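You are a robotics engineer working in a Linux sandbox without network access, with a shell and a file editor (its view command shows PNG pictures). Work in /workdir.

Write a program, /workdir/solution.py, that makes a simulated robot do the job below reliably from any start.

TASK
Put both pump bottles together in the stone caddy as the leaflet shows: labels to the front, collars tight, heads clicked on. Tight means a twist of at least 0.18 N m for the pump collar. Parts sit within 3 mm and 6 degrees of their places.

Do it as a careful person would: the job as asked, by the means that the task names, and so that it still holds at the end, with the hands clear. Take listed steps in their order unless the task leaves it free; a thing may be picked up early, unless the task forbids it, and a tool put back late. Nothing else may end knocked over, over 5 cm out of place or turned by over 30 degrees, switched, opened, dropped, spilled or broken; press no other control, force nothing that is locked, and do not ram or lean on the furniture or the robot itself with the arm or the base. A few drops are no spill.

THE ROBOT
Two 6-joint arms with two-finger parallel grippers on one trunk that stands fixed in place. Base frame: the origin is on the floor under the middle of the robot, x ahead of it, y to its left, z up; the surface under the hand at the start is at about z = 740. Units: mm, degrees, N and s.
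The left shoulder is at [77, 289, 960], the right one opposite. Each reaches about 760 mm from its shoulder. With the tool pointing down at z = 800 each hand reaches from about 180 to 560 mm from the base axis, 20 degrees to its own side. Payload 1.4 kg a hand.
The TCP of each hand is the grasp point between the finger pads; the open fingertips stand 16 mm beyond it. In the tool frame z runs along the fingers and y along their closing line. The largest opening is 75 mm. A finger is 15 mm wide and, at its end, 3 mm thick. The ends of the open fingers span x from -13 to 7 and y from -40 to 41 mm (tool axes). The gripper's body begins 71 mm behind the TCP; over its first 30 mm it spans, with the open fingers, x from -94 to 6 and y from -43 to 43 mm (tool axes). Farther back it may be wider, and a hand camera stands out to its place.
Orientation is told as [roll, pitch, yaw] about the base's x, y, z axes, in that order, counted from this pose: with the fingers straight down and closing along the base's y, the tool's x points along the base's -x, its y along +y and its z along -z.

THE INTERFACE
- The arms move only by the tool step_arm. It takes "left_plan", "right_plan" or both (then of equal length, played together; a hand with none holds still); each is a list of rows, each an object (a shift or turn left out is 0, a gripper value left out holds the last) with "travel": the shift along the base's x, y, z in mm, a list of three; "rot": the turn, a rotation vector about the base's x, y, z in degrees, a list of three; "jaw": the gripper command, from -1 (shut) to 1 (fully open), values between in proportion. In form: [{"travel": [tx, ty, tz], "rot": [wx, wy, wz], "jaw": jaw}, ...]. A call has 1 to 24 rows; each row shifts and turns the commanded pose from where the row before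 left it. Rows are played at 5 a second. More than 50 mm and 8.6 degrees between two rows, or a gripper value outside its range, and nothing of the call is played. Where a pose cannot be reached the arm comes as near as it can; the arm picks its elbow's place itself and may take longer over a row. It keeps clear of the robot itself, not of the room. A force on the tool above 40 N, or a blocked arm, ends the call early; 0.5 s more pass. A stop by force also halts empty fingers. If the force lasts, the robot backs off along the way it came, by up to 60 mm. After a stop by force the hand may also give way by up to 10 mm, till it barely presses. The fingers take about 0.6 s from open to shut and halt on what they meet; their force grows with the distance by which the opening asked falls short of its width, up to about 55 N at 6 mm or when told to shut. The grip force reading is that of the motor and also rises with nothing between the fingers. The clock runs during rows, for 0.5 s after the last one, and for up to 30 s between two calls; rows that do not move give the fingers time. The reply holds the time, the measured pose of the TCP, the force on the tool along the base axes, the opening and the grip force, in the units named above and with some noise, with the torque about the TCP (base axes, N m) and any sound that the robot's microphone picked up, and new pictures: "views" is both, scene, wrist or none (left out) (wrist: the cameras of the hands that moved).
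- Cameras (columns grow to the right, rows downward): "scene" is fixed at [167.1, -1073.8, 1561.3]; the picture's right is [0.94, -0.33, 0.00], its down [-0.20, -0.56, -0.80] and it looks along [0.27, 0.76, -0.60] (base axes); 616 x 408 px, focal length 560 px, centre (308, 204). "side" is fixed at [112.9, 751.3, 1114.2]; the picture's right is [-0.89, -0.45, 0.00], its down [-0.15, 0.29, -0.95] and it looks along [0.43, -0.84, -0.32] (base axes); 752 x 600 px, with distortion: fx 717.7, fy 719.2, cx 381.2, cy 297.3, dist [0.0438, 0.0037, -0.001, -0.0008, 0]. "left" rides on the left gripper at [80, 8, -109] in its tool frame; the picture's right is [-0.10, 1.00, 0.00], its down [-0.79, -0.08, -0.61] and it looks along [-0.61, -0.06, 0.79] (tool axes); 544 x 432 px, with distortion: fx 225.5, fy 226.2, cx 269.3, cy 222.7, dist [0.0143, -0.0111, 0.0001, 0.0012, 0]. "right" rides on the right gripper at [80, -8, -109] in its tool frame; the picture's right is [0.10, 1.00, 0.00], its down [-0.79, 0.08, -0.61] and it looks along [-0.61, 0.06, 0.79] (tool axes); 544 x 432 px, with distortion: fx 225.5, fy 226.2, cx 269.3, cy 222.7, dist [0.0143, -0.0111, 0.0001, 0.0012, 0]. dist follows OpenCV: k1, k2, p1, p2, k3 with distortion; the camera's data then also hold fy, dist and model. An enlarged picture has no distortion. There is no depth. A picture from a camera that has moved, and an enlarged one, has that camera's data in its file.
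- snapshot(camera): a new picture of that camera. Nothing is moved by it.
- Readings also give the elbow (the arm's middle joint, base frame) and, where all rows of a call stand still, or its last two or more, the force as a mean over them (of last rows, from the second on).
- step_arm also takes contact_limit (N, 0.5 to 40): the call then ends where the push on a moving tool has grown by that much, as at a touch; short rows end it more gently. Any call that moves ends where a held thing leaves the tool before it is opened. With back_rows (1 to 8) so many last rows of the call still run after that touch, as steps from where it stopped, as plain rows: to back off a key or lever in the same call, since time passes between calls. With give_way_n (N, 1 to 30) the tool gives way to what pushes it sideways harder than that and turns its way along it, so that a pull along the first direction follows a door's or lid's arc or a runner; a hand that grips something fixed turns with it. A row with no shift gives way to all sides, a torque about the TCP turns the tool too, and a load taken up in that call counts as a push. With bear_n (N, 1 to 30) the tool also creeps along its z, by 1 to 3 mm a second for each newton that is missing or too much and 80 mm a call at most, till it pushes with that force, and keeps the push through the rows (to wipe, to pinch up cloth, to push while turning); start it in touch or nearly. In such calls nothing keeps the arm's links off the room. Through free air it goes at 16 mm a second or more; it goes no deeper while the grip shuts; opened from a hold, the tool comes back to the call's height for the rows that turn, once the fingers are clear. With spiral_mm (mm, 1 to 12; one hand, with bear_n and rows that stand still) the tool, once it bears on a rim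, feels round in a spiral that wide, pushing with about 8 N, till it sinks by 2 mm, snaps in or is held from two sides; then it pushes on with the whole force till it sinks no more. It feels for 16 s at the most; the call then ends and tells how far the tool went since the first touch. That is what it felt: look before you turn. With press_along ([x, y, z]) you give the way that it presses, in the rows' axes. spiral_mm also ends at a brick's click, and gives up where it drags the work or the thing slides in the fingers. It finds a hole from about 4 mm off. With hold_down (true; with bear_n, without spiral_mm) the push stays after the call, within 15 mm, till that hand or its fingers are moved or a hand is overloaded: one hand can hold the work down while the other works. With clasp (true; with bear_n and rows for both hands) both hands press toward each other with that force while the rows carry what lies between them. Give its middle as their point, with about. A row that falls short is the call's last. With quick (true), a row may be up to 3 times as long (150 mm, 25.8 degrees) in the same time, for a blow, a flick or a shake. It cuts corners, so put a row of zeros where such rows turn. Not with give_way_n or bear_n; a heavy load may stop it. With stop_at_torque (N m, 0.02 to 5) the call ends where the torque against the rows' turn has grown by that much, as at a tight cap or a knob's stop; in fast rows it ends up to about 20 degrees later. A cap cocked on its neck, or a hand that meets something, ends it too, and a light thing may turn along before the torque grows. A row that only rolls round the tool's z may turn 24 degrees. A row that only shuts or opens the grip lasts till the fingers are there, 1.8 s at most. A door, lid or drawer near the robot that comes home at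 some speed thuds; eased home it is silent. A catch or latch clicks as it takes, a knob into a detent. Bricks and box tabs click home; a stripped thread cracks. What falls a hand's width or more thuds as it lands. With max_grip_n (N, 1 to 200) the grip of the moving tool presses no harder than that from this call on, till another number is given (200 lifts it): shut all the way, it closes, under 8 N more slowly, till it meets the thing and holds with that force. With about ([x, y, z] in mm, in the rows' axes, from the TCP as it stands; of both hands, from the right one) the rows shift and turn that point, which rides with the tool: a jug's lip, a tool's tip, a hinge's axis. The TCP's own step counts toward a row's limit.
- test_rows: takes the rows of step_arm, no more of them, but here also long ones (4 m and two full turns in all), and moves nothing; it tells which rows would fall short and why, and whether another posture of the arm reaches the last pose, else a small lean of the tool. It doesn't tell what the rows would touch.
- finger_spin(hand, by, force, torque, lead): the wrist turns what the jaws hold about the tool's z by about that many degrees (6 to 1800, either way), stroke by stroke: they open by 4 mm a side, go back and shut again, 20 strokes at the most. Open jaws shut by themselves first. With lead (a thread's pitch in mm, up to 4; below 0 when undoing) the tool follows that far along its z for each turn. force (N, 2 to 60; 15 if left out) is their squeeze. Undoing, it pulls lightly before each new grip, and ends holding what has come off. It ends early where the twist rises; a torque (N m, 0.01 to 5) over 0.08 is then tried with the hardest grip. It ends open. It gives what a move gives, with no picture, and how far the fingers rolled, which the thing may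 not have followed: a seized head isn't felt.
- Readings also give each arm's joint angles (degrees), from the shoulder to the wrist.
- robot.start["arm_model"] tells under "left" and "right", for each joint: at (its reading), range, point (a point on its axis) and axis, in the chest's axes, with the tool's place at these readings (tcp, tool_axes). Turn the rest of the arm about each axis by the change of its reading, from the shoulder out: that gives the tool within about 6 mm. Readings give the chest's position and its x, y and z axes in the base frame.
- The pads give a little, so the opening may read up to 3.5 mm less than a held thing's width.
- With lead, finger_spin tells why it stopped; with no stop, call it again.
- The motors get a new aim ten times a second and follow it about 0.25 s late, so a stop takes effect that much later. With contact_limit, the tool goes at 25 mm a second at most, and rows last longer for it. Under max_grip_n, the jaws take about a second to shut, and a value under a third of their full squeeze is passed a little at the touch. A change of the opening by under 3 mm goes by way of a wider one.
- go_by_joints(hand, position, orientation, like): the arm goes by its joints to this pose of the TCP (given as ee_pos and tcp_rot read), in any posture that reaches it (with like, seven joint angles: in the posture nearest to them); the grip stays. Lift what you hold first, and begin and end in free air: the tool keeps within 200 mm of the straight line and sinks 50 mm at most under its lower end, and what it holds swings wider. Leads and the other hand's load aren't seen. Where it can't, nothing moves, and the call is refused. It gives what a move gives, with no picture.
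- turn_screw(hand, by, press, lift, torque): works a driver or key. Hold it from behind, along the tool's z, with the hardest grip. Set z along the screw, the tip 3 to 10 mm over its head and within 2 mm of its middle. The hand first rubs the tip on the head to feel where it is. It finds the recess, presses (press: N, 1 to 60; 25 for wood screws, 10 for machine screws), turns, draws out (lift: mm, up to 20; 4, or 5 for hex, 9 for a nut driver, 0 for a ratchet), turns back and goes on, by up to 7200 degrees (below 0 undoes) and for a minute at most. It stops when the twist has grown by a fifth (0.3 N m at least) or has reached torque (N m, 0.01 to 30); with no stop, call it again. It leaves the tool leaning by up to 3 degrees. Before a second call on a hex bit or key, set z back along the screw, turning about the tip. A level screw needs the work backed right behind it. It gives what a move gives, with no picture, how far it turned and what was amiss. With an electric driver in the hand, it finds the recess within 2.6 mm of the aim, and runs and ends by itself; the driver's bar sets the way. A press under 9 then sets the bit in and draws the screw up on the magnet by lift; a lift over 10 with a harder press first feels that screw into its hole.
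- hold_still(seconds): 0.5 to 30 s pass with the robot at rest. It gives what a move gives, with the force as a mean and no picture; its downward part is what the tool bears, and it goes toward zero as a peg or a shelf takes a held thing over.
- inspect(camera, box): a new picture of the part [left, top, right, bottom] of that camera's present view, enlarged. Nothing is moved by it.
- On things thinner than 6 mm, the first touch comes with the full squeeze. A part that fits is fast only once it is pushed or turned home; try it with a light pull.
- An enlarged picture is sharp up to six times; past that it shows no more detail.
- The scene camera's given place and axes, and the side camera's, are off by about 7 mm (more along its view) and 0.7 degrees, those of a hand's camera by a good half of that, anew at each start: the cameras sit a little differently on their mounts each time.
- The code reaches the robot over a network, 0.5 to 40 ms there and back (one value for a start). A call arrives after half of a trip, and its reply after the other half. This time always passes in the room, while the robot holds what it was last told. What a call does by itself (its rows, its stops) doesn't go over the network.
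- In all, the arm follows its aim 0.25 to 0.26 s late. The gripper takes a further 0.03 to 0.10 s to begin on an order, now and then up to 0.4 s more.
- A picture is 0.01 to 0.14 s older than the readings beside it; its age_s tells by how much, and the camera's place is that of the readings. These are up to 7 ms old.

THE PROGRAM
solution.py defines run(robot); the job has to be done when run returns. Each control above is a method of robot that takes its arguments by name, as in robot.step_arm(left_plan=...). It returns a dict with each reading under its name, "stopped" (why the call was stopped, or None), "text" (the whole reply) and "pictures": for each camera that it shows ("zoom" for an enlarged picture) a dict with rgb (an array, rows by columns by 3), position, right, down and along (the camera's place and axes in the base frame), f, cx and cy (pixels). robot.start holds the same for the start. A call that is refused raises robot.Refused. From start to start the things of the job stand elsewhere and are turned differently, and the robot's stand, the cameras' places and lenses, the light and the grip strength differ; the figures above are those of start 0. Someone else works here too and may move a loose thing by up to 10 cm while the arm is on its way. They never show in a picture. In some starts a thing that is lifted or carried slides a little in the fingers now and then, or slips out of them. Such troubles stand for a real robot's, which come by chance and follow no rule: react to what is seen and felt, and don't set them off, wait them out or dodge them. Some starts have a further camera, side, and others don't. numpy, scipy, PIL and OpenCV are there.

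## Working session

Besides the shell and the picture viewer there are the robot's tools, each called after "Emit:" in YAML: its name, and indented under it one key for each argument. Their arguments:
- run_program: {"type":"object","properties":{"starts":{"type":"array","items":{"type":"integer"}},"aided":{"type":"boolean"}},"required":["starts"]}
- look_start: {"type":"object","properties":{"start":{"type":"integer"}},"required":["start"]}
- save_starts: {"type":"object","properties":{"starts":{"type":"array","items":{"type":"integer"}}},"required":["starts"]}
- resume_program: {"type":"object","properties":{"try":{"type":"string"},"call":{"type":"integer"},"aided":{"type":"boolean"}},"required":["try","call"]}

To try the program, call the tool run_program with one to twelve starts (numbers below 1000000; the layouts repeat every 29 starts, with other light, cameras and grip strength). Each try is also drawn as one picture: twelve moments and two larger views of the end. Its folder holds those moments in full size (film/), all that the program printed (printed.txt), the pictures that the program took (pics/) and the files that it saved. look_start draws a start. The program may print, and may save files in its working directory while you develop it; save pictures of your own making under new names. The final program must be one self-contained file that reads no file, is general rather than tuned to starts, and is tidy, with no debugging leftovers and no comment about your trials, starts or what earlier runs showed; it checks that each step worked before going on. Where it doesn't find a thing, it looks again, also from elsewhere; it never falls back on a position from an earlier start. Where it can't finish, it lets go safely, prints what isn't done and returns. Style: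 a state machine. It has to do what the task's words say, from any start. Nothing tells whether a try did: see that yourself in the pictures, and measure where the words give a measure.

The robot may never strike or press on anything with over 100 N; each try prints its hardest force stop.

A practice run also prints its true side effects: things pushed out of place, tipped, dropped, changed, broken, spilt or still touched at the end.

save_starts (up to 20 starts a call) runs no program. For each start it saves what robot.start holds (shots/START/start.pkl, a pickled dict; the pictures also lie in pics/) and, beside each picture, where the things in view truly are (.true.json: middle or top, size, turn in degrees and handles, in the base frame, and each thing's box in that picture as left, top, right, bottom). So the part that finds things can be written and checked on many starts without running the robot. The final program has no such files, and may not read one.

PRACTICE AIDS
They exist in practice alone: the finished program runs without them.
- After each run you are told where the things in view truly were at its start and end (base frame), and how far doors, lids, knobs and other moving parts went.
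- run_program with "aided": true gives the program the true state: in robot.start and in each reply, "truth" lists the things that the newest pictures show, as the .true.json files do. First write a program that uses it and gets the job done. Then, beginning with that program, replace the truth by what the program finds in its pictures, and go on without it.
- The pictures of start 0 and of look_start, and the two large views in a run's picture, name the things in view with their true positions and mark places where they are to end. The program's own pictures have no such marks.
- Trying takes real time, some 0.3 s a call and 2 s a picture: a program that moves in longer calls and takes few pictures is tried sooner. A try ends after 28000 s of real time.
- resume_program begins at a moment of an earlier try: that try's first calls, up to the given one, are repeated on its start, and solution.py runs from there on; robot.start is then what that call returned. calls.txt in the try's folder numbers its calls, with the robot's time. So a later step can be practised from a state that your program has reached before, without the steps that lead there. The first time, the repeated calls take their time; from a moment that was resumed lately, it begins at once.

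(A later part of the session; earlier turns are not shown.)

Emit:
run_program:
  starts: [1000,1001,1002,1003,1004,1005,1006,1007,1008,1009]
  aided: true

```text
start 1000: the program ran to its end; ended at 860 s after 680 calls; force stops 0; side effects: none; picture: runs/032_start1000/film.png
truly, at the start (base frame, mm): stone caddy middle [534.0, -132.0, 756.0], turned 121.0 degrees; hand wash bottle middle [451.0, 47.0, 794.0], turned -61.0 degrees; pump barrel middle [473.0, -348.0, 751.0], turned -165.0 degrees; pump spring middle [477.0, -495.0, 753.0], turned 44.0 degrees; pump piston middle [314.0, -168.0, 764.0], turned 25.0 degrees; dish soap bottle middle [616.0, 57.0, 794.0], turned -145.0 degrees; pump barrel middle [383.0, -461.0, 751.0], turned -91.0 degrees; pump spring middle [390.0, -358.0, 753.0], turned 35.0 degrees; pump piston middle [430.0, -558.0, 764.0], turned 106.0 degrees; pump collar middle [361.0, -79.0, 755.0], turned -119.0 degrees; pump head middle [467.0, 167.0, 752.0], turned -33.0 degrees; pump collar middle [350.0, 137.0, 755.0], turned -86.0 degrees; pump head middle [361.0, 241.0, 752.0], turned -69.0 degrees; pump stand middle [572.0, -365.0, 778.0], turned -90.0 degrees
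truly, at the end (base frame, mm): stone caddy middle [534.0, -132.0, 756.0], turned 121.0 degrees; hand wash bottle middle [561.0, -177.0, 802.0], turned 119.0 degrees; pump barrel middle [561.0, -177.0, 815.0], turned 130.0 degrees; pump spring middle [560.0, -177.0, 843.0], turned 177.0 degrees; pump piston middle [508.0, -87.0, 880.0], turned 22.0 degrees; dish soap bottle middle [507.0, -87.0, 802.0], turned 119.0 degrees; pump barrel middle [507.0, -87.0, 815.0], turned 41.0 degrees; pump spring middle [507.0, -86.0, 843.0], turned 12.0 degrees; pump piston middle [561.0, -177.0, 880.0], turned 161.0 degrees; pump collar middle [507.0, -87.0, 858.0], turned -141.0 degrees; pump head middle [517.0, -82.0, 906.0], turned 120.0 degrees; pump collar middle [561.0, -177.0, 858.0], turned -96.0 degrees; pump head middle [569.0, -172.0, 906.0], turned 121.0 degrees; pump stand middle [571.0, -365.0, 778.0], turned -90.0 degrees
Setback in carry: the right arm was stopped: the held thing left the tool (injected).
Setback in carry: the right arm was stopped: the held thing left the tool (injected).
Both pump bottles are put together.

start 1001: the program ran to its end; ended at 437 s after 414 calls; force stops 0; side effects: none; picture: runs/032_start1001/film.png
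truly, at the start (base frame, mm): stone caddy middle [574.0, -157.0, 756.0], turned -80.0 degrees; hand wash bottle middle [789.0, -66.0, 794.0], turned -81.0 degrees; pump barrel middle [770.0, -445.0, 752.0], turned 43.0 degrees; pump spring middle [411.0, -112.0, 753.0], turned -101.0 degrees; pump piston middle [764.0, -292.0, 764.0], turned 1.0 degrees; dish soap bottle middle [590.0, 62.0, 794.0], turned -86.0 degrees; pump barrel middle [481.0, -380.0, 752.0], turned 129.0 degrees; pump spring middle [461.0, -301.0, 753.0], turned -154.0 degrees; pump piston middle [450.0, -534.0, 764.0], turned -153.0 degrees; pump collar middle [455.0, -35.0, 755.0], turned -15.0 degrees; pump head middle [498.0, 114.0, 752.0], turned -106.0 degrees; pump collar middle [498.0, 38.0, 755.0], turned -66.0 degrees; pump head middle [506.0, 203.0, 752.0], turned -105.0 degrees; pump stand middle [672.0, -415.0, 778.0], turned -90.0 degrees
truly, at the end (base frame, mm): stone caddy middle [574.0, -157.0, 756.0], turned -80.0 degrees; hand wash bottle middle [564.0, -106.0, 802.0], turned -80.0 degrees; pump barrel middle [448.0, -200.0, 751.0], turned 44.0 degrees; pump spring middle [411.0, -112.0, 753.0], turned -101.0 degrees; pump piston middle [764.0, -292.0, 764.0], turned 1.0 degrees; dish soap bottle middle [666.0, 43.0, 772.0], turned -36.0 degrees; pump barrel middle [481.0, -380.0, 752.0], turned 129.0 degrees; pump spring middle [461.0, -301.0, 753.0], turned -154.0 degrees; pump piston middle [450.0, -534.0, 764.0], turned -153.0 degrees; pump collar middle [455.0, -35.0, 755.0], turned -15.0 degrees; pump head middle [498.0, 114.0, 752.0], turned -106.0 degrees; pump collar middle [498.0, 38.0, 755.0], turned -66.0 degrees; pump head middle [506.0, 203.0, 752.0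], turned -105.0 degrees
Setback in carry: the right arm was stopped: the held thing left the tool (injected).
Not done: the barrel is not in place on the amber side; the spring is not in place on the amber side; the piston is not in place on the amber side; the collar is not in place on the amber side; the head is not in place on the amber side; the bottle is not in place on the green side; the barrel is not in place on the green side; the spring is not in place on the green side; the piston is not in place on the green side; the collar is not in place on the green side; the head is not in place on the green side.

start 1002: the program ran to its end; ended at 275 s after 316 calls; force stops 0; side effects: none; picture: runs/032_start1002/film.png
truly, at the start (base frame, mm): stone caddy middle [475.0, -58.0, 756.0], turned 171.0 degrees; hand wash bottle middle [533.0, 92.0, 794.0], turned -119.0 degrees; pump barrel middle [664.0, -385.0, 752.0], turned 168.0 degrees; pump spring middle [585.0, -190.0, 753.0], turned 56.0 degrees; pump piston middle [326.0, -370.0, 764.0], turned -49.0 degrees; dish soap bottle middle [511.0, 190.0, 794.0], turned -94.0 degrees; pump barrel middle [533.0, -470.0, 752.0], turned 104.0 degrees; pump spring middle [308.0, -170.0, 753.0], turned 170.0 degrees; pump piston middle [457.0, -416.0, 764.0], turned -117.0 degrees; pump collar middle [413.0, 59.0, 755.0], turned 20.0 degrees; pump head middle [527.0, 261.0, 752.0], turned -94.0 degrees; pump collar middle [324.0, 159.0, 755.0], turned -106.0 degrees; pump head middle [488.0, 350.0, 752.0], turned -60.0 degrees; pump stand middle [572.0, -315.0, 778.0], turned -90.0 degrees; leaflet middle [720.0, -18.0, 873.0], turned -91.0 degrees
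truly, at the end (base frame, mm): stone caddy middle [475.0, -58.0, 756.0], turned 171.0 degrees; hand wash bottle middle [487.0, 94.0, 765.0], turned -157.0 degrees; pump barrel middle [395.0, -379.0, 751.0], turned 167.0 degrees; pump spring middle [585.0, -190.0, 753.0], turned 56.0 degrees; pump piston middle [326.0, -370.0, 764.0], turned -49.0 degrees; dish soap bottle middle [511.0, 190.0, 794.0], turned -94.0 degrees; pump barrel middle [533.0, -470.0, 752.0], turned 104.0 degrees; pump spring middle [308.0, -170.0, 753.0], turned 170.0 degrees; pump piston middle [457.0, -416.0, 764.0], turned -117.0 degrees; pump collar middle [413.0, 59.0, 755.0], turned 20.0 degrees; pump head middle [527.0, 261.0, 752.0], turned -94.0 degrees; pump collar middle [324.0, 159.0, 755.0], turned -106.0 degrees; pump head middle [488.0, 350.0, 752.0], turned -60.0 degrees; pump stand middle [572.0, -315.0, 778.0], turned -90.0 degrees
Setback in carry: the left arm was stopped: the held thing left the tool (injected).
Not done: the bottle is not in place on the amber side; the barrel is not in place on the amber side; the spring is not in place on the amber side; the piston is not in place on the amber side; the collar is not in place on the amber side; the head is not in place on the amber side; the bottle is not in place on the green side; the barrel is not in place on the green side; the spring is not in place on the green side; the piston is not in place on the green side; the collar is not in place on the green side; the head is not in place on the green side.

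start 1003: the program ran to its end; ended at 777 s after 640 calls; force stops 0; side effects: none; picture: runs/032_start1003/film.png
truly, at the start (base frame, mm): stone caddy middle [470.0, 30.0, 756.0], turned -159.0 degrees; hand wash bottle middle [522.0, 192.0, 794.0], turned 163.0 degrees; pump barrel middle [640.0, 56.0, 752.0], turned -29.0 degrees; pump spring middle [522.0, -109.0, 753.0], turned -113.0 degrees; pump piston middle [441.0, -286.0, 764.0], turned 115.0 degrees; dish soap bottle middle [580.0, 309.0, 794.0], turned -129.0 degrees; pump barrel middle [421.0, -201.0, 752.0], turned 165.0 degrees; pump spring middle [461.0, -109.0, 753.0], turned 169.0 degrees; pump piston middle [629.0, -360.0, 764.0], turned -99.0 degrees; pump collar middle [358.0, 177.0, 755.0], turned -113.0 degrees; pump head middle [459.0, 301.0, 752.0], turned -102.0 degrees; pump collar middle [388.0, 271.0, 755.0], turned -107.0 degrees; pump head middle [468.0, 384.0, 752.0], turned -65.0 degrees; pump stand middle [572.0, -215.0, 778.0], turned -90.0 degrees
truly, at the end (base frame, mm): stone caddy middle [470.0, 30.0, 756.0], turned -159.0 degrees; hand wash bottle middle [519.0, 48.0, 802.0], turned -160.0 degrees; pump piston middle [519.0, 48.0, 880.0], turned 132.0 degrees; dish soap bottle middle [422.0, 11.0, 802.0], turned -161.0 degrees; pump piston middle [422.0, 11.0, 880.0], turned -102.0 degrees; pump collar middle [519.0, 48.0, 858.0], turned 145.0 degrees; pump head middle [515.0, 58.0, 906.0], turned -159.0 degrees; pump collar middle [422.0, 11.0, 858.0], turned 131.0 degrees; pump head middle [418.0, 21.0, 906.0], turned -160.0 degrees; pump stand middle [572.0, -215.0, 778.0], turned -90.0 degrees
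Setback in carry: the left arm was stopped: the held thing left the tool (injected).
Setback in carry: the left arm was stopped: the held thing left the tool (injected).
Both pump bottles are put together.

start 1004: the program ran to its end; ended at 1220 s after 1323 calls; force stops 0; side effects: fp rack tipped; fp rack was pushed out of place; picture: runs/032_start1004/film.png
truly, at the start (base frame, mm): stone caddy middle [600.0, -12.0, 756.0], turned -94.0 degrees; hand wash bottle middle [760.0, 59.0, 794.0], turned -57.0 degrees; pump barrel middle [544.0, -216.0, 752.0], turned 69.0 degrees; pump spring middle [471.0, -97.0, 753.0], turned 173.0 degrees; pump piston middle [710.0, -97.0, 764.0], turned -151.0 degrees; dish soap bottle middle [663.0, 255.0, 794.0], turned -114.0 degrees; pump barrel middle [554.0, -405.0, 752.0], turned 179.0 degrees; pump spring middle [757.0, -319.0, 753.0], turned 158.0 degrees; pump piston middle [416.0, -138.0, 764.0], turned -106.0 degrees; pump collar middle [436.0, -25.0, 755.0], turned -12.0 degrees; pump head middle [555.0, 262.0, 752.0], turned -110.0 degrees; pump collar middle [494.0, 179.0, 755.0], turned 24.0 degrees; pump head middle [445.0, 314.0, 752.0], turned -59.0 degrees; pump stand middle [672.0, -265.0, 778.0], turned -90.0 degrees
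truly, at the end (base frame, mm): stone caddy middle [600.0, -12.0, 756.0], turned -94.0 degrees; hand wash bottle middle [603.0, 40.0, 802.0], turned -95.0 degrees; pump piston middle [597.0, -65.0, 880.0], turned 151.0 degrees; dish soap bottle middle [597.0, -64.0, 802.0], turned -94.0 degrees; pump piston middle [603.0, 39.0, 880.0], turned -96.0 degrees; pump collar middle [603.0, 40.0, 858.0], turned 19.0 degrees; pump head middle [593.0, 40.0, 906.0], turned -94.0 degrees; pump collar middle [597.0, -64.0, 858.0], turned -32.0 degrees; pump head middle [586.0, -64.0, 906.0], turned -94.0 degrees
Setback in approach: the spring is not where it was.
Setback in carry: the right arm was stopped: stopped in row 11 (right hand): the held thing left the tool; the commanded pose is now the measured one.
Setback in grasp: the fingers did not close on the stand.
Setback in carry: the right arm was stopped: the held thing left the tool (injected).
Setback in set_down: the barrel did not stay where it was put.
Setback in approach: the stand is not where it was.
Setback in grasp: the fingers did not close on the stand.
Setback in grasp: the fingers did not close on the stand.
Setback in approach: the stand is not between the fingers.
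Setback in grasp: the fingers did not close on the stand.
Setback in grasp: the fingers did not close on the stand.
Setback in approach: the stand is not between the fingers.
Setback in grasp: the fingers did not close on the stand.
Setback in carry: the left arm was stopped: the held thing left the tool (injected).
Setback in approach: the stand is not where it was.
Setback in approach: the stand is not where it was.
Setback in approach: the right hand was held back.
Setback in grasp: the fingers did not close on the stand.
Setback in grasp: the fingers did not close on the stand.
Setback in approach: the stand is not between the fingers.
Setback in approach: the stand is not where it was.
Setback in approach: the stand is not where it was.
Setback in approach: the stand is not where it was.
Setback in approach: the right hand was held back.
Setback in approach: the stand is not where it was.
Setback in approach: the right hand was held back.
Setback in approach: the stand is not where it was.
Setback in approach: the stand is not where it was.
Setback in approach: the stand is not where it was.
Setback in approach: the right hand was held back.
Setback in approach: the stand is not where it was.
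Setback in approach: the right hand was held back.
Setback in approach: the right hand was held back.
Setback in grasp: the fingers did not close on the stand.
Not done: the stand is not back in its place.

start 1005: the program ran to its end; ended at 861 s after 657 calls; force stops 0; side effects: none; picture: runs/032_start1005/film.png
truly, at the start (base frame, mm): stone caddy middle [427.0, -218.0, 756.0], turned -101.0 degrees; hand wash bottle middle [537.0, -65.0, 794.0], turned 84.0 degrees; pump barrel middle [599.0, -220.0, 752.0], turned 110.0 degrees; pump spring middle [541.0, -508.0, 753.0], turned 127.0 degrees; pump piston middle [321.0, -433.0, 764.0], turned -21.0 degrees; dish soap bottle middle [460.0, 78.0, 794.0], turned 148.0 degrees; pump barrel middle [411.0, -490.0, 752.0], turned 161.0 degrees; pump spring middle [509.0, -436.0, 753.0], turned 50.0 degrees; pump piston middle [555.0, -582.0, 764.0], turned -175.0 degrees; pump collar middle [380.0, -41.0, 755.0], turned 60.0 degrees; pump head middle [440.0, 169.0, 752.0], turned -102.0 degrees; pump collar middle [353.0, 112.0, 755.0], turned 142.0 degrees; pump head middle [330.0, 254.0, 752.0], turned -89.0 degrees; pump stand middle [572.0, -365.0, 778.0], turned -90.0 degrees
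truly, at the end (base frame, mm): stone caddy middle [427.0, -218.0, 756.0], turned -101.0 degrees; hand wash bottle middle [437.0, -166.0, 802.0], turned -102.0 degrees; pump barrel middle [436.0, -167.0, 815.0], turned 9.0 degrees; pump piston middle [436.0, -167.0, 880.0], turned 59.0 degrees; dish soap bottle middle [417.0, -269.0, 802.0], turned -100.0 degrees; pump barrel middle [417.0, -270.0, 815.0], turned 130.0 degrees; pump piston middle [418.0, -270.0, 880.0], turned 141.0 degrees; pump head middle [440.0, 169.0, 752.0], turned -102.0 degrees; pump collar middle [437.0, -166.0, 858.0], turned 90.0 degrees; pump head middle [330.0, 254.0, 752.0], turned -89.0 degrees; pump stand middle [572.0, -365.0, 778.0], turned -90.0 degrees
Setback in carry: the right arm was stopped: the held thing left the tool (injected).
Setback in carry: the right arm was stopped: the held thing left the tool (injected).
Not done: the head is not in place on the amber side; the collar is not in place on the green side; the head is not in place on the green side.

start 1006: the program ran to its end; ended at 808 s after 667 calls; force stops 0; side effects: none; picture: runs/032_start1006/film.png
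truly, at the start (base frame, mm): stone caddy middle [417.0, -187.0, 756.0], turned -1.0 degrees; hand wash bottle middle [676.0, 36.0, 794.0], turned -84.0 degrees; pump barrel middle [493.0, 34.0, 752.0], turned 35.0 degrees; pump spring middle [531.0, -104.0, 753.0], turned 158.0 degrees; pump piston middle [645.0, -285.0, 764.0], turned 91.0 degrees; dish soap bottle middle [595.0, 112.0, 794.0], turned -93.0 degrees; pump barrel middle [615.0, -163.0, 752.0], turned 62.0 degrees; pump spring middle [395.0, -6.0, 753.0], turned -121.0 degrees; pump piston middle [314.0, -272.0, 764.0], turned -79.0 degrees; pump collar middle [338.0, 31.0, 755.0], turned -72.0 degrees; pump head middle [506.0, 137.0, 752.0], turned -20.0 degrees; pump collar middle [338.0, 101.0, 755.0], turned -76.0 degrees; pump head middle [443.0, 278.0, 752.0], turned -124.0 degrees; pump stand middle [572.0, -365.0, 778.0], turned -90.0 degrees
truly, at the end (base frame, mm): stone caddy middle [417.0, -187.0, 756.0], turned -1.0 degrees; hand wash bottle middle [365.0, -186.0, 802.0], turned -2.0 degrees; pump barrel middle [469.0, -187.0, 815.0], turned 46.0 degrees; pump spring middle [469.0, -187.0, 843.0], turned 157.0 degrees; pump piston middle [469.0, -187.0, 880.0], turned 52.0 degrees; dish soap bottle middle [469.0, -188.0, 802.0], turned -3.0 degrees; pump barrel middle [365.0, -185.0, 815.0], turned 24.0 degrees; pump spring middle [366.0, -185.0, 843.0], turned -99.0 degrees; pump piston middle [365.0, -185.0, 880.0], turned -140.0 degrees; pump collar middle [469.0, -188.0, 858.0], turned -164.0 degrees; pump head middle [469.0, -198.0, 906.0], turned -1.0 degrees; pump collar middle [365.0, -186.0, 858.0], turned -119.0 degrees; pump head middle [365.0, -196.0, 906.0], turned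 -2.0 degrees; pump stand middle [572.0, -365.0, 778.0], turned -90.0 degrees
Setback in carry: the right arm was stopped: the held thing left the tool (injected).
Setback in carry: the right arm was stopped: the held thing left the tool (injected).
Setback in approach: the collar is not where it was.
Both pump bottles are put together.

start 1007: the program ran to its end; ended at 469 s after 312 calls; force stops 0; side effects: none; picture: runs/032_start1007/film.png
truly, at the start (base frame, mm): stone caddy middle [440.0, -98.0, 756.0], turned -13.0 degrees; hand wash bottle middle [483.0, 143.0, 794.0], turned -23.0 degrees; pump barrel middle [667.0, -86.0, 752.0], turned -140.0 degrees; pump spring middle [384.0, -246.0, 753.0], turned -135.0 degrees; pump piston middle [443.0, -248.0, 764.0], turned -131.0 degrees; dish soap bottle middle [589.0, 122.0, 794.0], turned -133.0 degrees; pump barrel middle [408.0, -379.0, 752.0], turned -167.0 degrees; pump spring middle [338.0, -256.0, 753.0], turned -129.0 degrees; pump piston middle [686.0, -215.0, 764.0], turned -64.0 degrees; pump collar middle [321.0, 45.0, 755.0], turned -75.0 degrees; pump head middle [475.0, 220.0, 752.0], turned -73.0 degrees; pump collar middle [360.0, 167.0, 755.0], turned -92.0 degrees; pump head middle [357.0, 297.0, 752.0], turned -94.0 degrees; pump stand middle [572.0, -315.0, 778.0], turned -90.0 degrees
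truly, at the end (base frame, mm): stone caddy middle [440.0, -98.0, 756.0], turned -13.0 degrees; hand wash bottle middle [389.0, -87.0, 802.0], turned -13.0 degrees; pump barrel middle [667.0, -86.0, 752.0], turned -140.0 degrees; pump spring middle [384.0, -246.0, 753.0], turned -135.0 degrees; pump piston middle [443.0, -248.0, 764.0], turned -131.0 degrees; dish soap bottle middle [532.0, -11.0, 765.0], turned -77.0 degrees; pump barrel middle [408.0, -379.0, 752.0], turned -167.0 degrees; pump spring middle [338.0, -256.0, 753.0], turned -129.0 degrees; pump piston middle [686.0, -215.0, 764.0], turned -64.0 degrees; pump collar middle [321.0, 45.0, 755.0], turned -75.0 degrees; pump head middle [475.0, 220.0, 752.0], turned -73.0 degrees; pump collar middle [360.0, 167.0, 755.0], turned -92.0 degrees; pump head middle [357.0, 297.0, 752.0], turned -94.0 degrees; pump stand middle [572.0, -315.0, 778.0], turned -90.0 degrees
Setback in carry: the left arm was stopped: the held thing left the tool (injected).
Not done: the barrel is not in place on the amber side; the spring is not in place on the amber side; the piston is not in place on the amber side; the collar is not in place on the amber side; the head is not in place on the amber side; the bottle is not in place on the green side; the barrel is not in place on the green side; the spring is not in place on the green side; the piston is not in place on the green side; the collar is not in place on the green side; the head is not in place on the green side.

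start 1008: the program ran to its end; ended at 989 s after 771 calls; force stops 1, the hardest at 40 N; side effects: none; picture: runs/032_start1008/film.png
truly, at the start (base frame, mm): stone caddy middle [440.0, -28.0, 756.0], turned -74.0 degrees; hand wash bottle middle [471.0, 157.0, 794.0], turned -108.0 degrees; pump barrel middle [403.0, -241.0, 752.0], turned 7.0 degrees; pump spring middle [412.0, -351.0, 753.0], turned -4.0 degrees; pump piston middle [377.0, -458.0, 764.0], turned 43.0 degrees; dish soap bottle middle [498.0, 265.0, 794.0], turned -109.0 degrees; pump barrel middle [293.0, -46.0, 752.0], turned 36.0 degrees; pump spring middle [342.0, -385.0, 753.0], turned 158.0 degrees; pump piston middle [448.0, -225.0, 764.0], turned 168.0 degrees; pump collar middle [370.0, 165.0, 755.0], turned -102.0 degrees; pump head middle [298.0, 257.0, 752.0], turned -100.0 degrees; pump collar middle [306.0, 196.0, 755.0], turned 87.0 degrees; pump head middle [414.0, 284.0, 752.0], turned 24.0 degrees; pump stand middle [522.0, -265.0, 778.0], turned -90.0 degrees
truly, at the end (base frame, mm): stone caddy middle [440.0, -28.0, 756.0], turned -74.0 degrees; hand wash bottle middle [425.0, 23.0, 802.0], turned -76.0 degrees; pump piston middle [425.0, 23.0, 880.0], turned -19.0 degrees; dish soap bottle middle [454.0, -78.0, 802.0], turned -75.0 degrees; pump piston middle [454.0, -78.0, 880.0], turned 86.0 degrees; pump collar middle [425.0, 23.0, 858.0], turned -78.0 degrees; pump head middle [415.0, 20.0, 906.0], turned -74.0 degrees; pump collar middle [454.0, -78.0, 858.0], turned 1.0 degrees; pump head middle [444.0, -80.0, 906.0], turned -74.0 degrees; pump stand middle [522.0, -265.0, 778.0], turned -90.0 degrees
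Setback in carry: the right arm was stopped: the held thing left the tool (injected).
Setback in grasp: the fingers did not close on the piston.
Setback in carry: the right arm was stopped: the held thing left the tool (injected).
Setback in set_down: the collar did not stay where it was put.
Setback in approach: the left arm does not reach.
Setback in approach: the head is not where it was.
Setback in carry: the left arm was stopped: the held thing left the tool (injected).
Setback in approach: the head is not where it was.
Setback in set_down: the head did not stay where it was put.
Both pump bottles are put together.

start 1009: the program ran to its end; ended at 583 s after 469 calls; force stops 0; side effects: none; picture: runs/032_start1009/film.png
truly, at the start (base frame, mm): stone caddy middle [542.0, 5.0, 756.0], turned -81.0 degrees; hand wash bottle middle [631.0, 173.0, 794.0], turned -62.0 degrees; pump barrel middle [355.0, -136.0, 753.0], turned -99.0 degrees; pump spring middle [405.0, 119.0, 753.0], turned -109.0 degrees; pump piston middle [474.0, -417.0, 764.0], turned -36.0 degrees; dish soap bottle middle [734.0, 226.0, 794.0], turned -65.0 degrees; pump barrel middle [409.0, -24.0, 752.0], turned -60.0 degrees; pump spring middle [436.0, 73.0, 753.0], turned -49.0 degrees; pump piston middle [476.0, -238.0, 764.0], turned -27.0 degrees; pump collar middle [516.0, 199.0, 755.0], turned -47.0 degrees; pump head middle [585.0, 305.0, 752.0], turned -70.0 degrees; pump collar middle [412.0, 216.0, 755.0], turned -72.0 degrees; pump head middle [451.0, 395.0, 752.0], turned 89.0 degrees; pump stand middle [622.0, -215.0, 778.0], turned -90.0 degrees
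truly, at the end (base frame, mm): stone caddy middle [542.0, 5.0, 756.0], turned -81.0 degrees; hand wash bottle middle [534.0, 56.0, 802.0], turned -81.0 degrees; pump barrel middle [534.0, 56.0, 815.0], turned -1.0 degrees; pump spring middle [522.0, -8.0, 785.0], turned -174.0 degrees; pump piston middle [474.0, -417.0, 764.0], turned -36.0 degrees; dish soap bottle middle [550.0, -47.0, 802.0], turned -82.0 degrees; pump barrel middle [550.0, -47.0, 815.0], turned -105.0 degrees; pump spring middle [549.0, -48.0, 843.0], turned -11.0 degrees; pump piston middle [476.0, -238.0, 764.0], turned -27.0 degrees; pump collar middle [516.0, 199.0, 755.0], turned -47.0 degrees; pump head middle [585.0, 305.0, 752.0], turned -70.0 degrees; pump collar middle [412.0, 216.0, 755.0], turned -72.0 degrees; pump head middle [451.0, 395.0, 752.0], turned 89.0 degrees
Setback in carry: the left arm was stopped: the held thing left the tool (injected).
Setback in carry: the right arm was stopped: the held thing left the tool (injected).
solution.py:1867: RuntimeWarning: Mean of empty slice.
  if best.value > 0.4 * inside.sum() > 0 and mask[shown].mean() > 0.65 and darkest < np.median(light[shown]) < lightest:
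  ret = ret.dtype.type(ret / rcount)
Not done: the spring is not in place on the amber side; the piston is not in place on the amber side; the collar is not in place on the amber side; the head is not in place on the amber side; the piston is not in place on the green side; the collar is not in place on the green side; the head is not in place on the green side.
```

```bash
cd /workdir; dev/L 032_start1004 "MOVE|SETBACK|FAULT" | head -24; for f in runs/02[5-9]*/log.txt runs/03*/log.txt; do n=$(grep -c "max_grip_n': 200" $f); [ $n -gt 0 ] && echo $f $n $(grep "max_grip_n': 200" $f | sed -E 's/.*gap ([0-9.]+) ([0-9.]+).*/\1\/\2/' | head -6 | tr '\n' ' '); done
```

```text
[79 t40 c33] MOVE stand amber right hold 0 cost 13.06 final False lean 36.0 from [ 673. -268. 778.] to [ 435. -308.] pick [ 4. 65. 48. 33. 3. 1.]
[101 t66 c35] MOVE spring amber right hold 2 cost 6.76 final False lean 56.0 from [ 761. -321. 753.] to [455. 52.] pick [-2. 83. 32. 12. -2. -5.]
[103 t69 c35] SETBACK approach the spring is not where it was
[117 t73 c40] MOVE spring amber right hold 2 cost 7.77 final False lean 56.0 from [ 762. -321. 753.] to [455. 52.] pick [-2. 83. 31. 11. 0. -4.]
[144 t103 c44] MOVE amber amber left hold 0 cost 1.9 final True lean 78.0 from [763. 59. 794.] to [606. 39.] pick [-17. 75. 50. -25. 8. -1.]
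[190 t155 c48] MOVE stand green right hold 0 cost 3.76 final False lean 42.0 from [ 433. -308. 778.] to [ 675. -268.] pick [ -1. 14. 140. -13. -0. -4.]
[205 t174 c49] SETBACK carry the right arm was stopped: stopped in row 11 (right hand): the held thing left the tool; the commanded pose is now the measured one
[225 t177 c53] MOVE green green left hold 0 cost 0.65 final True lean 54.0 from [664. 256. 794.] to [599. -65.] pick [ 1. 49. 79. 2. 27. 21.]
[255 t214 c55] MOVE stand amber right hold 0 cost 7.86 final False lean 48.0 from [ 714. -298. 778.] to [ 675. -267.] pick [-1. 67. 48. 19. -6. -9.]
[271 t232 c56] SETBACK grasp the fingers did not close on the stand
[283 t235 c59] MOVE barrel amber right hold 0 cost 1.28 final True lean 66.0 from [ 557. -407. 752.] to [604. 40.] pick [ 4. 69. 53. 60. 18. -89.]
[295 t254 c60] FAULT ['barrel', 0.5] at [ 623.5 -326.4 979.1]
[295 t254 c60] SETBACK carry the right arm was stopped: the held thing left the tool (injected)
[311 t258 c65] MOVE barrel amber right hold 0 cost 1.4 final True lean 58.0 from [ 503. -218. 752.] to [604. 40.] pick [ -8. 66. 62. 60. -26. 60.]
[324 t280 c68] MOVE barrel amber right hold 0 cost 1.4 final True lean 58.0 from [635. 55. 934.] to [604. 40.] pick [ 32. 48. 97. -60. 2. -5.]
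[324 t280 c68] MOVE barrel amber right hold 0 cost 0.0 final False lean 17.78 from [635. 55. 934.] to [ 449. -423.] pick [32. 47. 57. 21. 0. -3.]
[333 t293 c68] SETBACK set_down the barrel did not stay where it was put
[348 t296 c74] MOVE barrel amber right hold 0 cost 0.97 final True lean 60.0 from [ 502. -264. 752.] to [604. 40.] pick [-14. 51. 91. 41. -24. 87.]
[376 t335 c77] MOVE stand green right hold 0 cost 8.04 final False lean 48.0 from [ 715. -294. 777.] to [ 675. -266.] pick [-0. 68. 46. 21. -6. -9.]
[378 t340 c77] SETBACK approach the stand is not where it was
[392 t342 c80] MOVE barrel green right hold 0 cost 2.56 final True lean 78.0 from [ 609. -495. 752.] to [599. -63.] pick [ -9. 70. 49. 46. 7. -89.]
[420 t378 c84] MOVE stand amber right hold 0 cost 7.83 final False lean 48.0 from [ 714. -290. 778.] to [ 676. -266.] pick [ 0. 67. 49. 19. -5. -9.]
[431 t389 c84] SETBACK grasp the fingers did not close on the stand
[442 t392 c88] MOVE spring amber left hold 0 cost 0.52 final True lean 42.0 from [474. -97. 753.] to [605. 41.] pick [-39. 59. 69. 20. 30. 41.]
runs/025_start10/log.txt 2 49.2/53.8 49.2/53.5
runs/025_start15/log.txt 6 49.6/54.8 52.6/54.3 42.9/54.2 49.9/54.5 43.3/53.7 50.8/54.8
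runs/025_start17/log.txt 2 47.9/49.3 48.7/49.8
runs/025_start18/log.txt 1 51.5/55.2
runs/026_start15/log.txt 2 49.1/54.1 49.6/54.5
runs/026_start18/log.txt 2 48.7/54.2 49.9/54.9
runs/026_start6/log.txt 3 48.1/52.4 47.9/52.0 48.1/52.6
runs/029_start27/log.txt 2 48.2/51.3 47.9/51.6
runs/030_start30/log.txt 3 49.2/58.8 48.1/58.5 48.3/58.7
runs/030_start36/log.txt 3 48.3/59.4 48.0/59.7 48.0/59.0
runs/030_start39/log.txt 2 48.7/53.4 49.4/53.2
runs/031_start35/log.txt 2 48.1/52.6 48.9/52.7
runs/031_start44/log.txt 2 50.0/53.9 50.1/54.7
runs/031_start47/log.txt 2 49.3/54.1 50.0/55.0
runs/032_start1000/log.txt 2 48.1/52.3 47.4/52.3
runs/032_start1001/log.txt 2 49.7/53.5 50.1/55.4
runs/032_start1004/log.txt 11 49.4/54.0 49.9/54.2 0.1/42.0 0.0/40.0 0.0/37.3 0.0/37.9
```

```bash
cd /workdir; W=230 dev/R 032_start1004 190 272 | grep -v "blob\|fit .* \(piston\|spring\|collar\|head\|green\|barrel\|caddy\|amber\)" | grep -E "stand|rows|==" | head -70
```

```text
[190 t155 c47] == choose
[190 t155 c48] MOVE stand green right hold 0 cost 3.76 final False lean 42.0 from [ 433. -308. 778.] to [ 675. -268.] pick [ -1. 14. 140. -13. -0. -4.]
[190 t155 c48] == approach
[191 t160 c48] left 14 rows [-364.4 294.8 101.8] -> [ 233.4 328.8 1002.3] F [ 2.9 -1.7 2.4] T [-0.02, 0.01, -0.05] gap 45.5 0.0 
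[192 t162 c48] right 7 rows [ 191.4 22.1 -150.5] -> [ 425.3 -308.1 853.3] F [-0.9 0. 1.5] T [0.03, 0.05, -0.03] gap 66.6 0.1 
[193 t162 c48] fit 100 right stand m1.00 s0.90 x1 step [ 0.4 -0.4 -1.3 0.2 0.1 0.1] scale 2.6
[193 t162 c48] stand at [ 433. -307.4 777.9] tilt 0.1 yaw 90.4 TRUE d=[ 4. -0.4 -0.1] tilt 0 yaw -90.0
[194 t163 c48] right 2 rows [ 0.6 0.3 -13.4] -> [ 425.2 -309.1 838.9] F [-0.1 -0.2 2.3] T [-0.02, 0.08, 0.03] gap 66.6 0.1 
[195 t163 c48] fit 101 right stand m1.00 s1.00 x4 step [-0.7 -0. -0.8 0.3 0.1 -0.2] scale 2.7
[195 t163 c48] stand at [ 432.9 -307.6 777.9] tilt 0.2 yaw 90.3 TRUE d=[ 3.9 -0.6 -0.1] tilt 0 yaw -90.0
[196 t164 c48] right 2 rows [ 0.6 -0.1 -8.4] -> [ 426.5 -309.4 830.5] F [0.2 0.8 2.2] T [-0.01, 0.05, -0.07] gap 66.6 0.0 
[197 t165 c48] right 3 rows [ 0.1 0.3 -16.7] -> [ 426.4 -309.1 814.3] F [-0.3 0. 2.5] T [-0.01, 0.05, -0.04] gap 66.6 0.1 
[198 t165 c48] fit 102 right stand m0.99 s0.93 x1 step [-0.1 0.2 -0.4 0.3 0. -0. ] scale 2.7
[198 t165 c48] stand at [ 432.7 -307.6 777.9] tilt 0.2 yaw 90.3 TRUE d=[ 3.7 -0.6 -0.1] tilt 0 yaw -90.0
[199 t166 c48] right 1 rows [ 0.1 0.1 -3.4] -> [ 426.4 -309.2 811.6] F [ 0.4 -0.2 1.4] T [0.0, 0.04, -0.03] gap 66.6 0.2 
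[200 t166 c48] right 1 rows [ 0.1 0.2 -0.4] -> [ 426.8 -309.2 810.7] F [0.8 0.1 0.4] T [-0.02, 0.05, -0.01] gap 66.6 0.0 
[200 t166 c48] == grasp
[201 t168 c48] right 1 rows [0 0 0] {'max_grip_n': 200} -> [ 427. -308.5 810.8] F [-0.9 -1. 0.9] T [0.1, 0.09, 0.05] gap 49.9 54.2 
[202 t170 c48] right 5 rows [ 9.8 -0.1 7.7] -> [ 427.7 -307.9 811.5] F [ 1.5 -0.3 -4.2] T [0.07, 0.08, 0.02] gap 49.9 54.5 
[203 t171 c48] right 4 rows [-0.1 0.1 39.5] -> [ 425.8 -308.4 849.5] F [ 0.7 -0.1 -6.4] T [0.01, -0.01, 0.01] gap 49.9 53.9 
[204 t171 c48] fit 103 right stand m0.99 s0.92 x2 step [ 0.8 -2.4 0.8 -0.1 -0. 0.3] scale 2.5
[204 t171 c48] stand at [ 432.4 -307.4 817.6] tilt 0.4 yaw 90.6 TRUE d=[ 4.4 -0.4 2.6] tilt 0 yaw -90.0
[204 t171 c48] == carry
[205 t174 c49] right 11 rows [244.7 40.2 3.5] -> [ 644.9 -279.9 897. ] F [6.1 0.5 0.9] T [0.0, 0.04, 0.01] gap 0.0 42.2 STOP stopped in row 11 (right hand): the held thing left the tool; the commanded pose is now the measured one 
[205 t174 c49] == recover
[207 t175 c49] right 1 rows [0 0 0] -> [ 644.9 -280.2 896.9] F [ 0.4 0.4 -0.4] T [-0.01, -0.03, -0.03] gap 0.0 42.2 
[208 t176 c49] right 1 rows [0 0 0] -> [ 644.9 -280.2 896.8] F [ 1.4 0.1 -0.1] T [0.02, 0.03, -0.02] gap 11.8 0.2 
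[209 t177 c49] right 4 rows [-0. -0.3 39.8] -> [ 644.8 -280.5 936. ] F [ 0.1 -0.1 -1.5] T [-0.01, -0.07, -0.02] gap 11.8 0.0 
[215 t177 c49] fit 108 side stand m0.78 s1.00 x5 step [ 5.9 -8.1 -6.6 0.1 0.1 -0.2] scale 3.5
[215 t177 c49] stand at [ 713.6 -300.3 777.9] tilt 0.0 yaw 98.4 TRUE d=[ 0.6 -8.3 2.9] tilt 90 yaw -82.0
[219 t177 c50] fit 110 scene stand m0.49 s1.00 x7 step [ 7.7 -1.1 3.1 -0. 0.5 0.1] scale 2.2
[224 t177 c52] fit 112 right stand m0.85 s0.71 x22 step [ 4.2 -0.8 -3.6 0.3 -0. -0.4] scale 2.9
[224 t177 c52] stand at [ 713.6 -298.2 777.5] tilt 0.1 yaw 98.3 TRUE d=[ 0.6 -6.2 2.5] tilt 90 yaw -82.0
[225 t177 c52] == choose
[225 t177 c53] == approach
[226 t185 c53] right 11 rows [-410.1 -50.3 66.2] -> [ 236.5 -329.4 1003.6] F [ 1.1 -0.4 1.7] T [0.0, -0.05, 0.0] gap 11.8 0.0 
[227 t188 c53] left 12 rows [ 424.1 -77.7 -108.6] -> [658.8 252.7 894.1] F [-7.5 0.2 0.4] T [-0.01, -0.01, 0.01] gap 47.7 0.1 
[229 t189 c53] left 2 rows [ -0.7 -0.9 -12.4] -> [658. 251. 882.5] F [0. 1.2 1.3] T [-0.01, 0.06, 0.0] gap 47.7 0.1 
[230 t190 c53] left 3 rows [ 0.1 -0. -25.4] -> [657.3 250.9 858.4] F [0.5 1. 0.6] T [0.01, 0.07, 0.0] gap 47.7 0.2 
[232 t190 c53] left 1 rows [ 0.2 -0.1 -3.9] -> [656.8 249.9 852.6] F [4. 0.7 0.9] T [0.0, 0.06, -0.07] gap 47.7 0.0 
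[233 t191 c53] left 1 rows [0.5 0.5 0.3] -> [657.8 250.4 853.4] F [-4.3 0.1 0.6] T [-0.01, -0.03, -0.06] gap 47.7 0.2 
[233 t191 c53] == grasp
[234 t193 c53] left 1 rows [0 0 0] {'max_grip_n': 55} -> [659. 250.2 854.8] F [-3.9 0.9 0.4] T [-0.01, -0.04, -0.01] gap 31.6 54.7 
[235 t194 c53] left 4 rows [ 0.8 -0.3 41.3] -> [657.5 250.2 891.1] F [ 2.3 1.1 -1.8] T [0.01, -0.06, -0.04] gap 31.6 54.8 
[236 t194 c53] == carry
[237 t198 c53] left 18 rows [ -71.9 -323.6 20.3] -> [585.7 -72.5 912.6] F [ 0.3 -0.2 0.7] T [0.04, 0.08, -0.03] gap 31.4 55.4 
[238 t198 c53] == insert
[239 t199 c53] left 1 rows [ 0.1 0.3 -0.8] -> [585.7 -71.9 909.1] F [ 2.7 -3.4 -0.3] T [0.04, 0.01, 0.01] gap 31.4 55.1 
[241 t200 c53] left 1 rows [-0.1 -1.5 -0.8] -> [585.4 -73. 908.9] F [ 7.1 -7.2 -0.3] T [0.03, 0.06, 0.0] gap 31.4 54.8 
[242 t201 c53] left 1 rows [ 0.1 -0.4 0.3] -> [585.6 -73.8 909.8] F [-1.4 0.9 -1.6] T [0.01, -0.02, -0.01] gap 31.4 55.1 
[243 t202 c53] left 1 rows [-0. -0.2 -6.1] -> [586.2 -74.5 906.3] F [ 0.4 -0.2 1.1] T [0.03, 0.0, 0.0] gap 31.4 54.7 
[247 t203 c54] left 1 rows [-1.3 0.1 -4.8] -> [584.6 -74.2 900.1] F [ 0.2 -0.4 1.3] T [0.03, 0.02, -0.06] gap 31.4 55.0 
[248 t206 c54] left 12 rows [-0. -0.1 -9.1] -> [584.8 -75.4 892.7] F [-3.8 2.7 -0.3] T [-0.03, 0.0, -0.01] gap 31.4 55.0 
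[249 t208 c54] left 12 rows [ 0. -0.1 -9. ] -> [585.4 -74. 884. ] F [-0.7 0.1 0.3] T [0.07, 0.05, 0.02] gap 31.4 55.0 
[250 t211 c54] left 12 rows [ 0. -0.1 -9. ] -> [585.4 -74.4 874.3] F [ 1.9 -2. 0.2] T [0.05, 0.06, -0.04] gap 31.4 54.6 
[251 t212 c54] left 1 rows [0 0 0] -> [585.5 -74.5 873.9] F [ 1.9 -1.3 0.1] T [0.09, -0.01, -0.01] gap 46.2 0.1 
[252 t214 c54] left 4 rows [ 0.8 0.9 41. ] -> [586.1 -74.5 914.8] F [ 5.9 -5.7 -0.6] T [-0.04, 0.08, -0.02] gap 46.2 0.1 
[252 t214 c54] == confirm
[255 t214 c54] == choose
[255 t214 c55] MOVE stand amber right hold 0 cost 7.86 final False lean 48.0 from [ 714. -298. 778.] to [ 675. -267.] pick [-1. 67. 48. 19. -6. -9.]
[255 t214 c55] == approach
[256 t219 c55] left 15 rows [-351.4 405.3 87.4] -> [ 233.7 328.6 1003.8] F [2.5 0.8 2. ] T [0.02, 0.01, 0.0] gap 46.2 0.0 
[257 t222 c55] right 13 rows [ 475.8 31.7 -151. ] -> [ 708.5 -299.1 851.7] F [-6.7 0.2 -1. ] T [0.01, 0.07, -0.05] gap 67.3 0.1 
[258 t222 c55] fit 134 right stand m0.46 s0.78 x9 step [ 5.5 0.3 -0.9 0. -0.2 0.4] scale 2.6
[259 t223 c55] right 3 rows [-43.6 -17.5 24.7] -> [ 666.4 -315.9 876.2] F [10.1 0. 0. ] T [0.01, 0.07, 0.0] gap 67.3 0.2 
[260 t223 c55] fit 135 right stand m0.76 s1.00 x7 step [ 3.5 -1.4 -2.4 0.4 -0.2 0.5] scale 2.7
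[260 t223 c55] stand at [ 713.7 -295.8 777.4] tilt 0.2 yaw 98.7 TRUE d=[ 0.7 -3.8 2.4] tilt 90 yaw -82.0
[261 t225 c55] right 3 rows [ 42. 17. -24.6] -> [ 707.1 -298.4 853.9] F [10.8 -0.4 -0.6] T [-0.02, 0.04, -0.06] gap 67.3 0.0 
[262 t226 c55] right 2 rows [ 3.5 3.2 -13.5] -> [ 711.1 -295.8 839.9] F [-5.9 -0.3 0.5] T [0.0, 0.0, -0.01] gap 67.3 0.1 
[263 t226 c56] fit 136 right stand m0.56 s0.91 x4 step [ 1.7 0.7 0.1 -0.1 -0.1 -0.1] scale 2.6
```

```bash
cd /workdir; cat src/10_shapes.py | sed -n 95,240p
```

```text
        tangents = unit(np.gradient(wire, axis=0)) * (-1) ** np.arange(count)[:, None]
        points = wire + self.WIRE * unit(np.cross(tangents, wire - eye))
        along = unit(points - eye) @ (wire - eye).T
        crossed = ((wire - eye) ** 2).sum(1) - along ** 2 < self.WIRE ** 2
        seen = ~(crossed & (abs(turns[:, None] - turns) > 0.1)).any(1)
        return points[seen], tangents[seen], seen[seen]


class Head(Shape):
    """The pump head. Seen at a grazing angle its glossy top mirrors the room, and has no outline to go by."""

    def __init__(self):
        tip = (-38, 4.8, 3.25, 18.2)
        super().__init__([lathe((10.6, 0), (11.05, 0.6), (11.45, 9.4)),
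                          lathe((13.6, 8.5), (15.9, 10.6), (17, 12.84), (17, 21.5), (14.04, 25)),
                          spout((-12, 10.6, 4.8, 18.6), (-27.8, 7.8, 3.2, 20), tip)],
                         DARK, [ring(14.04, 25), spout(tip)], rough=0.25)

    def contour(self, eye, count):
        points, tangents, outer = super().contour(eye, count)
        near_rim = (points[:, :2] @ eye[:2] > 0) & (norm(points[:, :2], axis=1) < 15)
        plain = ~outer | near_rim | (unit(np.cross(tangents, points - eye))[:, 2] < 0.95)
        return points[plain], tangents[plain], outer[plain]


def ring(radius, z, count=40):
    turn = np.arange(count) * 2 * math.pi / count
    return np.c_[radius * np.cos(turn), radius * np.sin(turn), np.full(count, float(z))]


def lathe(*profile):
    return np.vstack([ring(radius, z) for radius, z in profile])


def oblong(half_x, half_y, corner, z, x=0.0, y=0.0):
    """A level rectangle with rounded corners."""
    points = []
    for quarter, (sx, sy) in enumerate(((1, 1), (-1, 1), (-1, -1), (1, -1))):
        for turn in np.radians([0, 45, 90]) + quarter * math.pi / 2:
            points.append([x + sx * (half_x - corner) + corner * math.cos(turn),
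                           y + sy * (half_y - corner) + corner * math.sin(turn), z])
    return np.array(points)


def box(xs, ys, zs):
    return np.array(list(itertools.product(xs, ys, zs)), float)


def spout(*sections):
    """Upright sections (y, half width, half height, middle height) along the y axis."""
    return np.vstack([oblong(wide, high, 0.55 * high, y, y=z)[:, [0, 2, 1]] for y, wide, high, z in sections])


def bottle_shape(tint):
    body = np.vstack([oblong(25, 25, 6.8, 0), oblong(25, 25, 6.8, 81), ring(16.6, 94.7)])
    return Shape([body, lathe((16.6, 93.7), (17, 99.3), (16.55, 108))], tint, [ring(13.6, 108)], rough=0.25, either=0.5)


def finger_pieces(side, gap):
    """One finger as its own hand's camera sees it, in the tool frame."""
    sections = [box(xs, side * (gap / 2 + np.array(ys)), [z]) for z, xs, ys in (
        (16, (-5, 4), (0, 2.2)), (14, (-7.5, 6), (0, 2.7)), (-11.9, (-31, 6), (0.8, 7)), (-53, (-68, 6), (3, 23.7)))]
    return [np.vstack(sections[:3]), np.vstack(sections[2:])]


DARK = (-0.45, -0.45, -0.1)
POCKET_X = {"amber": -52.0, "green": 52.0}
FINGER_SHAPES = {side: Shape(finger_pieces(side, 0), DARK) for side in (-1, 1)}
GRIPPER_SHAPE = Shape([box((-94, 6), (-60, 60), (-92, -53)), box((-74, -14), (-30, 30), (-190, -90))], DARK)
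CAMERA_SHAPE = Shape([box((62, 112), (-32, 32), (-145, -92)), box((-14, 70), (-14, 14), (-134, -106))], DARK)
SHAPES = {
    "leaflet": Shape([box((-210, 210), (-1, 1), (0, 307)), apply(spin(X, 30), box((-210, 210), (0, 193), (0, 3)))],
                     (0.4, 0.4, 0.4), rough=2.0),
    "caddy": Shape([np.vstack([oblong(100 - bevel, 47.9 - bevel, 2.5, z) for bevel, z in ((0, 0), (0, 30), (1, 31))])], DARK,
                   [oblong(99.5, 47.4, 2.5, 30.6)] + [oblong(28.3, 28.3, 6, 31, x) for x in POCKET_X.values()],
                   rough=0.3, shade=5),
    "stand": Shape([box((-70, 70), (-35, 35), (0, 76))], (0.6, -0.4, -0.8),
                   [ring(13.8, 76) + [x, 0, 0] for x in (-35, 35)], rough=0.5),
    "amber": bottle_shape((0.6, -0.4, -0.6)),
    "green": bottle_shape((-1, 1.2, -0.6)),
    "barrel": Shape([lathe((2.05, 0), (2.85, 0.8), (2.85, 57)), lathe((3.8, 56.2), (13.05, 64.1), (13.05, 95)),
                     lathe((16.2, 94), (16.2, 97)), lathe((13.2, 96), (13.2, 106))], (-1.2, -1.2, 2.8),
                    [ring(10.2, 106), ring(13.2, 106), ring(16.2, 94), ring(16.2, 97)], either=0.8),
    "spring": Coil(),
    "piston": Shape([lathe((9.67, 0), (9.67, 2.2)), lathe((8.8, 1), (8.8, 9)), lathe((8.8, 7), (9.65, 8.5), (9.65, 9.5)),
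                     lathe((5.6, 8.5), (5.6, 47), (4.7, 48))], (-0.7, 0, 0.7), [ring(3, 48)]),
    "collar": Shape([lathe((20.5, 0), (20.7, 18.3), (17.45, 21.5)), lathe((17.07, 20.5), (17.07, 27.2), (14.84, 29.3))],
                    DARK, [ring(6.1, 29.3)], rough=0.2),
    "head": Head(),
}

# The ways in which a thing can rest, as the direction in it that then points down. It is laid out in the first.
UPRIGHT, UPSIDE_DOWN, ON_SIDE = (0, 0, -1), (0, 1e-6, 1), (1, 0, 0)
RESTS = {
    "caddy": [UPRIGHT],
    "stand": [UPRIGHT],
    "amber": [UPRIGHT, ON_SIDE],
    "green": [UPRIGHT, ON_SIDE],
    "barrel": [(0, -0.995, -0.105), UPSIDE_DOWN],
    "spring": [UPRIGHT, ON_SIDE],
    "piston": [UPRIGHT, (0.994, 0, 0.107)],
    "collar": [UPRIGHT, ON_SIDE, (0.926, 0, 0.377), UPSIDE_DOWN],
    "head": [UPRIGHT, (0, -0.477, -0.878), (0.833, -0.338, -0.438), (-0.833, -0.338, -0.438),
             (0.945, -0.326, 0), (-0.945, -0.326, 0), UPSIDE_DOWN],
}
ROLL_STEPS = {"amber": 90, "green": 90, "head": 360}


def resting(kind, attitude, place, level=TABLE):
    """The pose of a thing that rests in this attitude, with its middle over the place."""
    shape, attitude = SHAPES[kind], pose(attitude)
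    return shift(*(place[:2] - apply(attitude, shape.middle)[:2]), level - apply(attitude, shape.points)[:, 2].min()) @ attitude


# For keeping clear, a thing is a few blocks with rounded corners along its own z axis.
Block = namedtuple("Block", "half_x half_y corner foot top y", defaults=[0.0])


def post(radius, foot, top):
    return Block(radius, radius, radius, foot, top)


def block_distance(points, block):
    dx = abs(points[..., 0]) - block.half_x + block.corner
    dy = abs(points[..., 1] - block.y) - block.half_y + block.corner
    flat = np.hypot(np.maximum(dx, 0), np.maximum(dy, 0)) + np.minimum(np.maximum(dx, dy), 0) - block.corner
    high = abs(points[..., 2] - (block.foot + block.top) / 2) - (block.top - block.foot) / 2
    return np.hypot(np.maximum(flat, 0), np.maximum(high, 0)) + np.minimum(np.maximum(flat, high), 0)


BOTTLE_BLOCKS = [Block(25, 25, 7, 0, 88), post(17, 88, 108)]
BLOCKS = {
    "leaflet": [Block(214, 4, 0, 0, 310)],
    "caddy": [Block(100, 48, 2, 0, 31)],
    "stand": [Block(70, 35, 0, 0, 76)],
    "amber": BOTTLE_BLOCKS,
    "green": BOTTLE_BLOCKS,
    "barrel": [post(3, 0, 60), post(16.2, 94, 97), post(13.2, 60, 106)],
    "spring": [post(8.4, 0, 26)],
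    "piston": [post(9.7, 0, 10), post(5.6, 10, 48)],
    "collar": [post(20.7, 0, 29.3)],
    "head": [post(17, 0, 25), Block(8, 13, 4, 14, 24, -25)],
}
```

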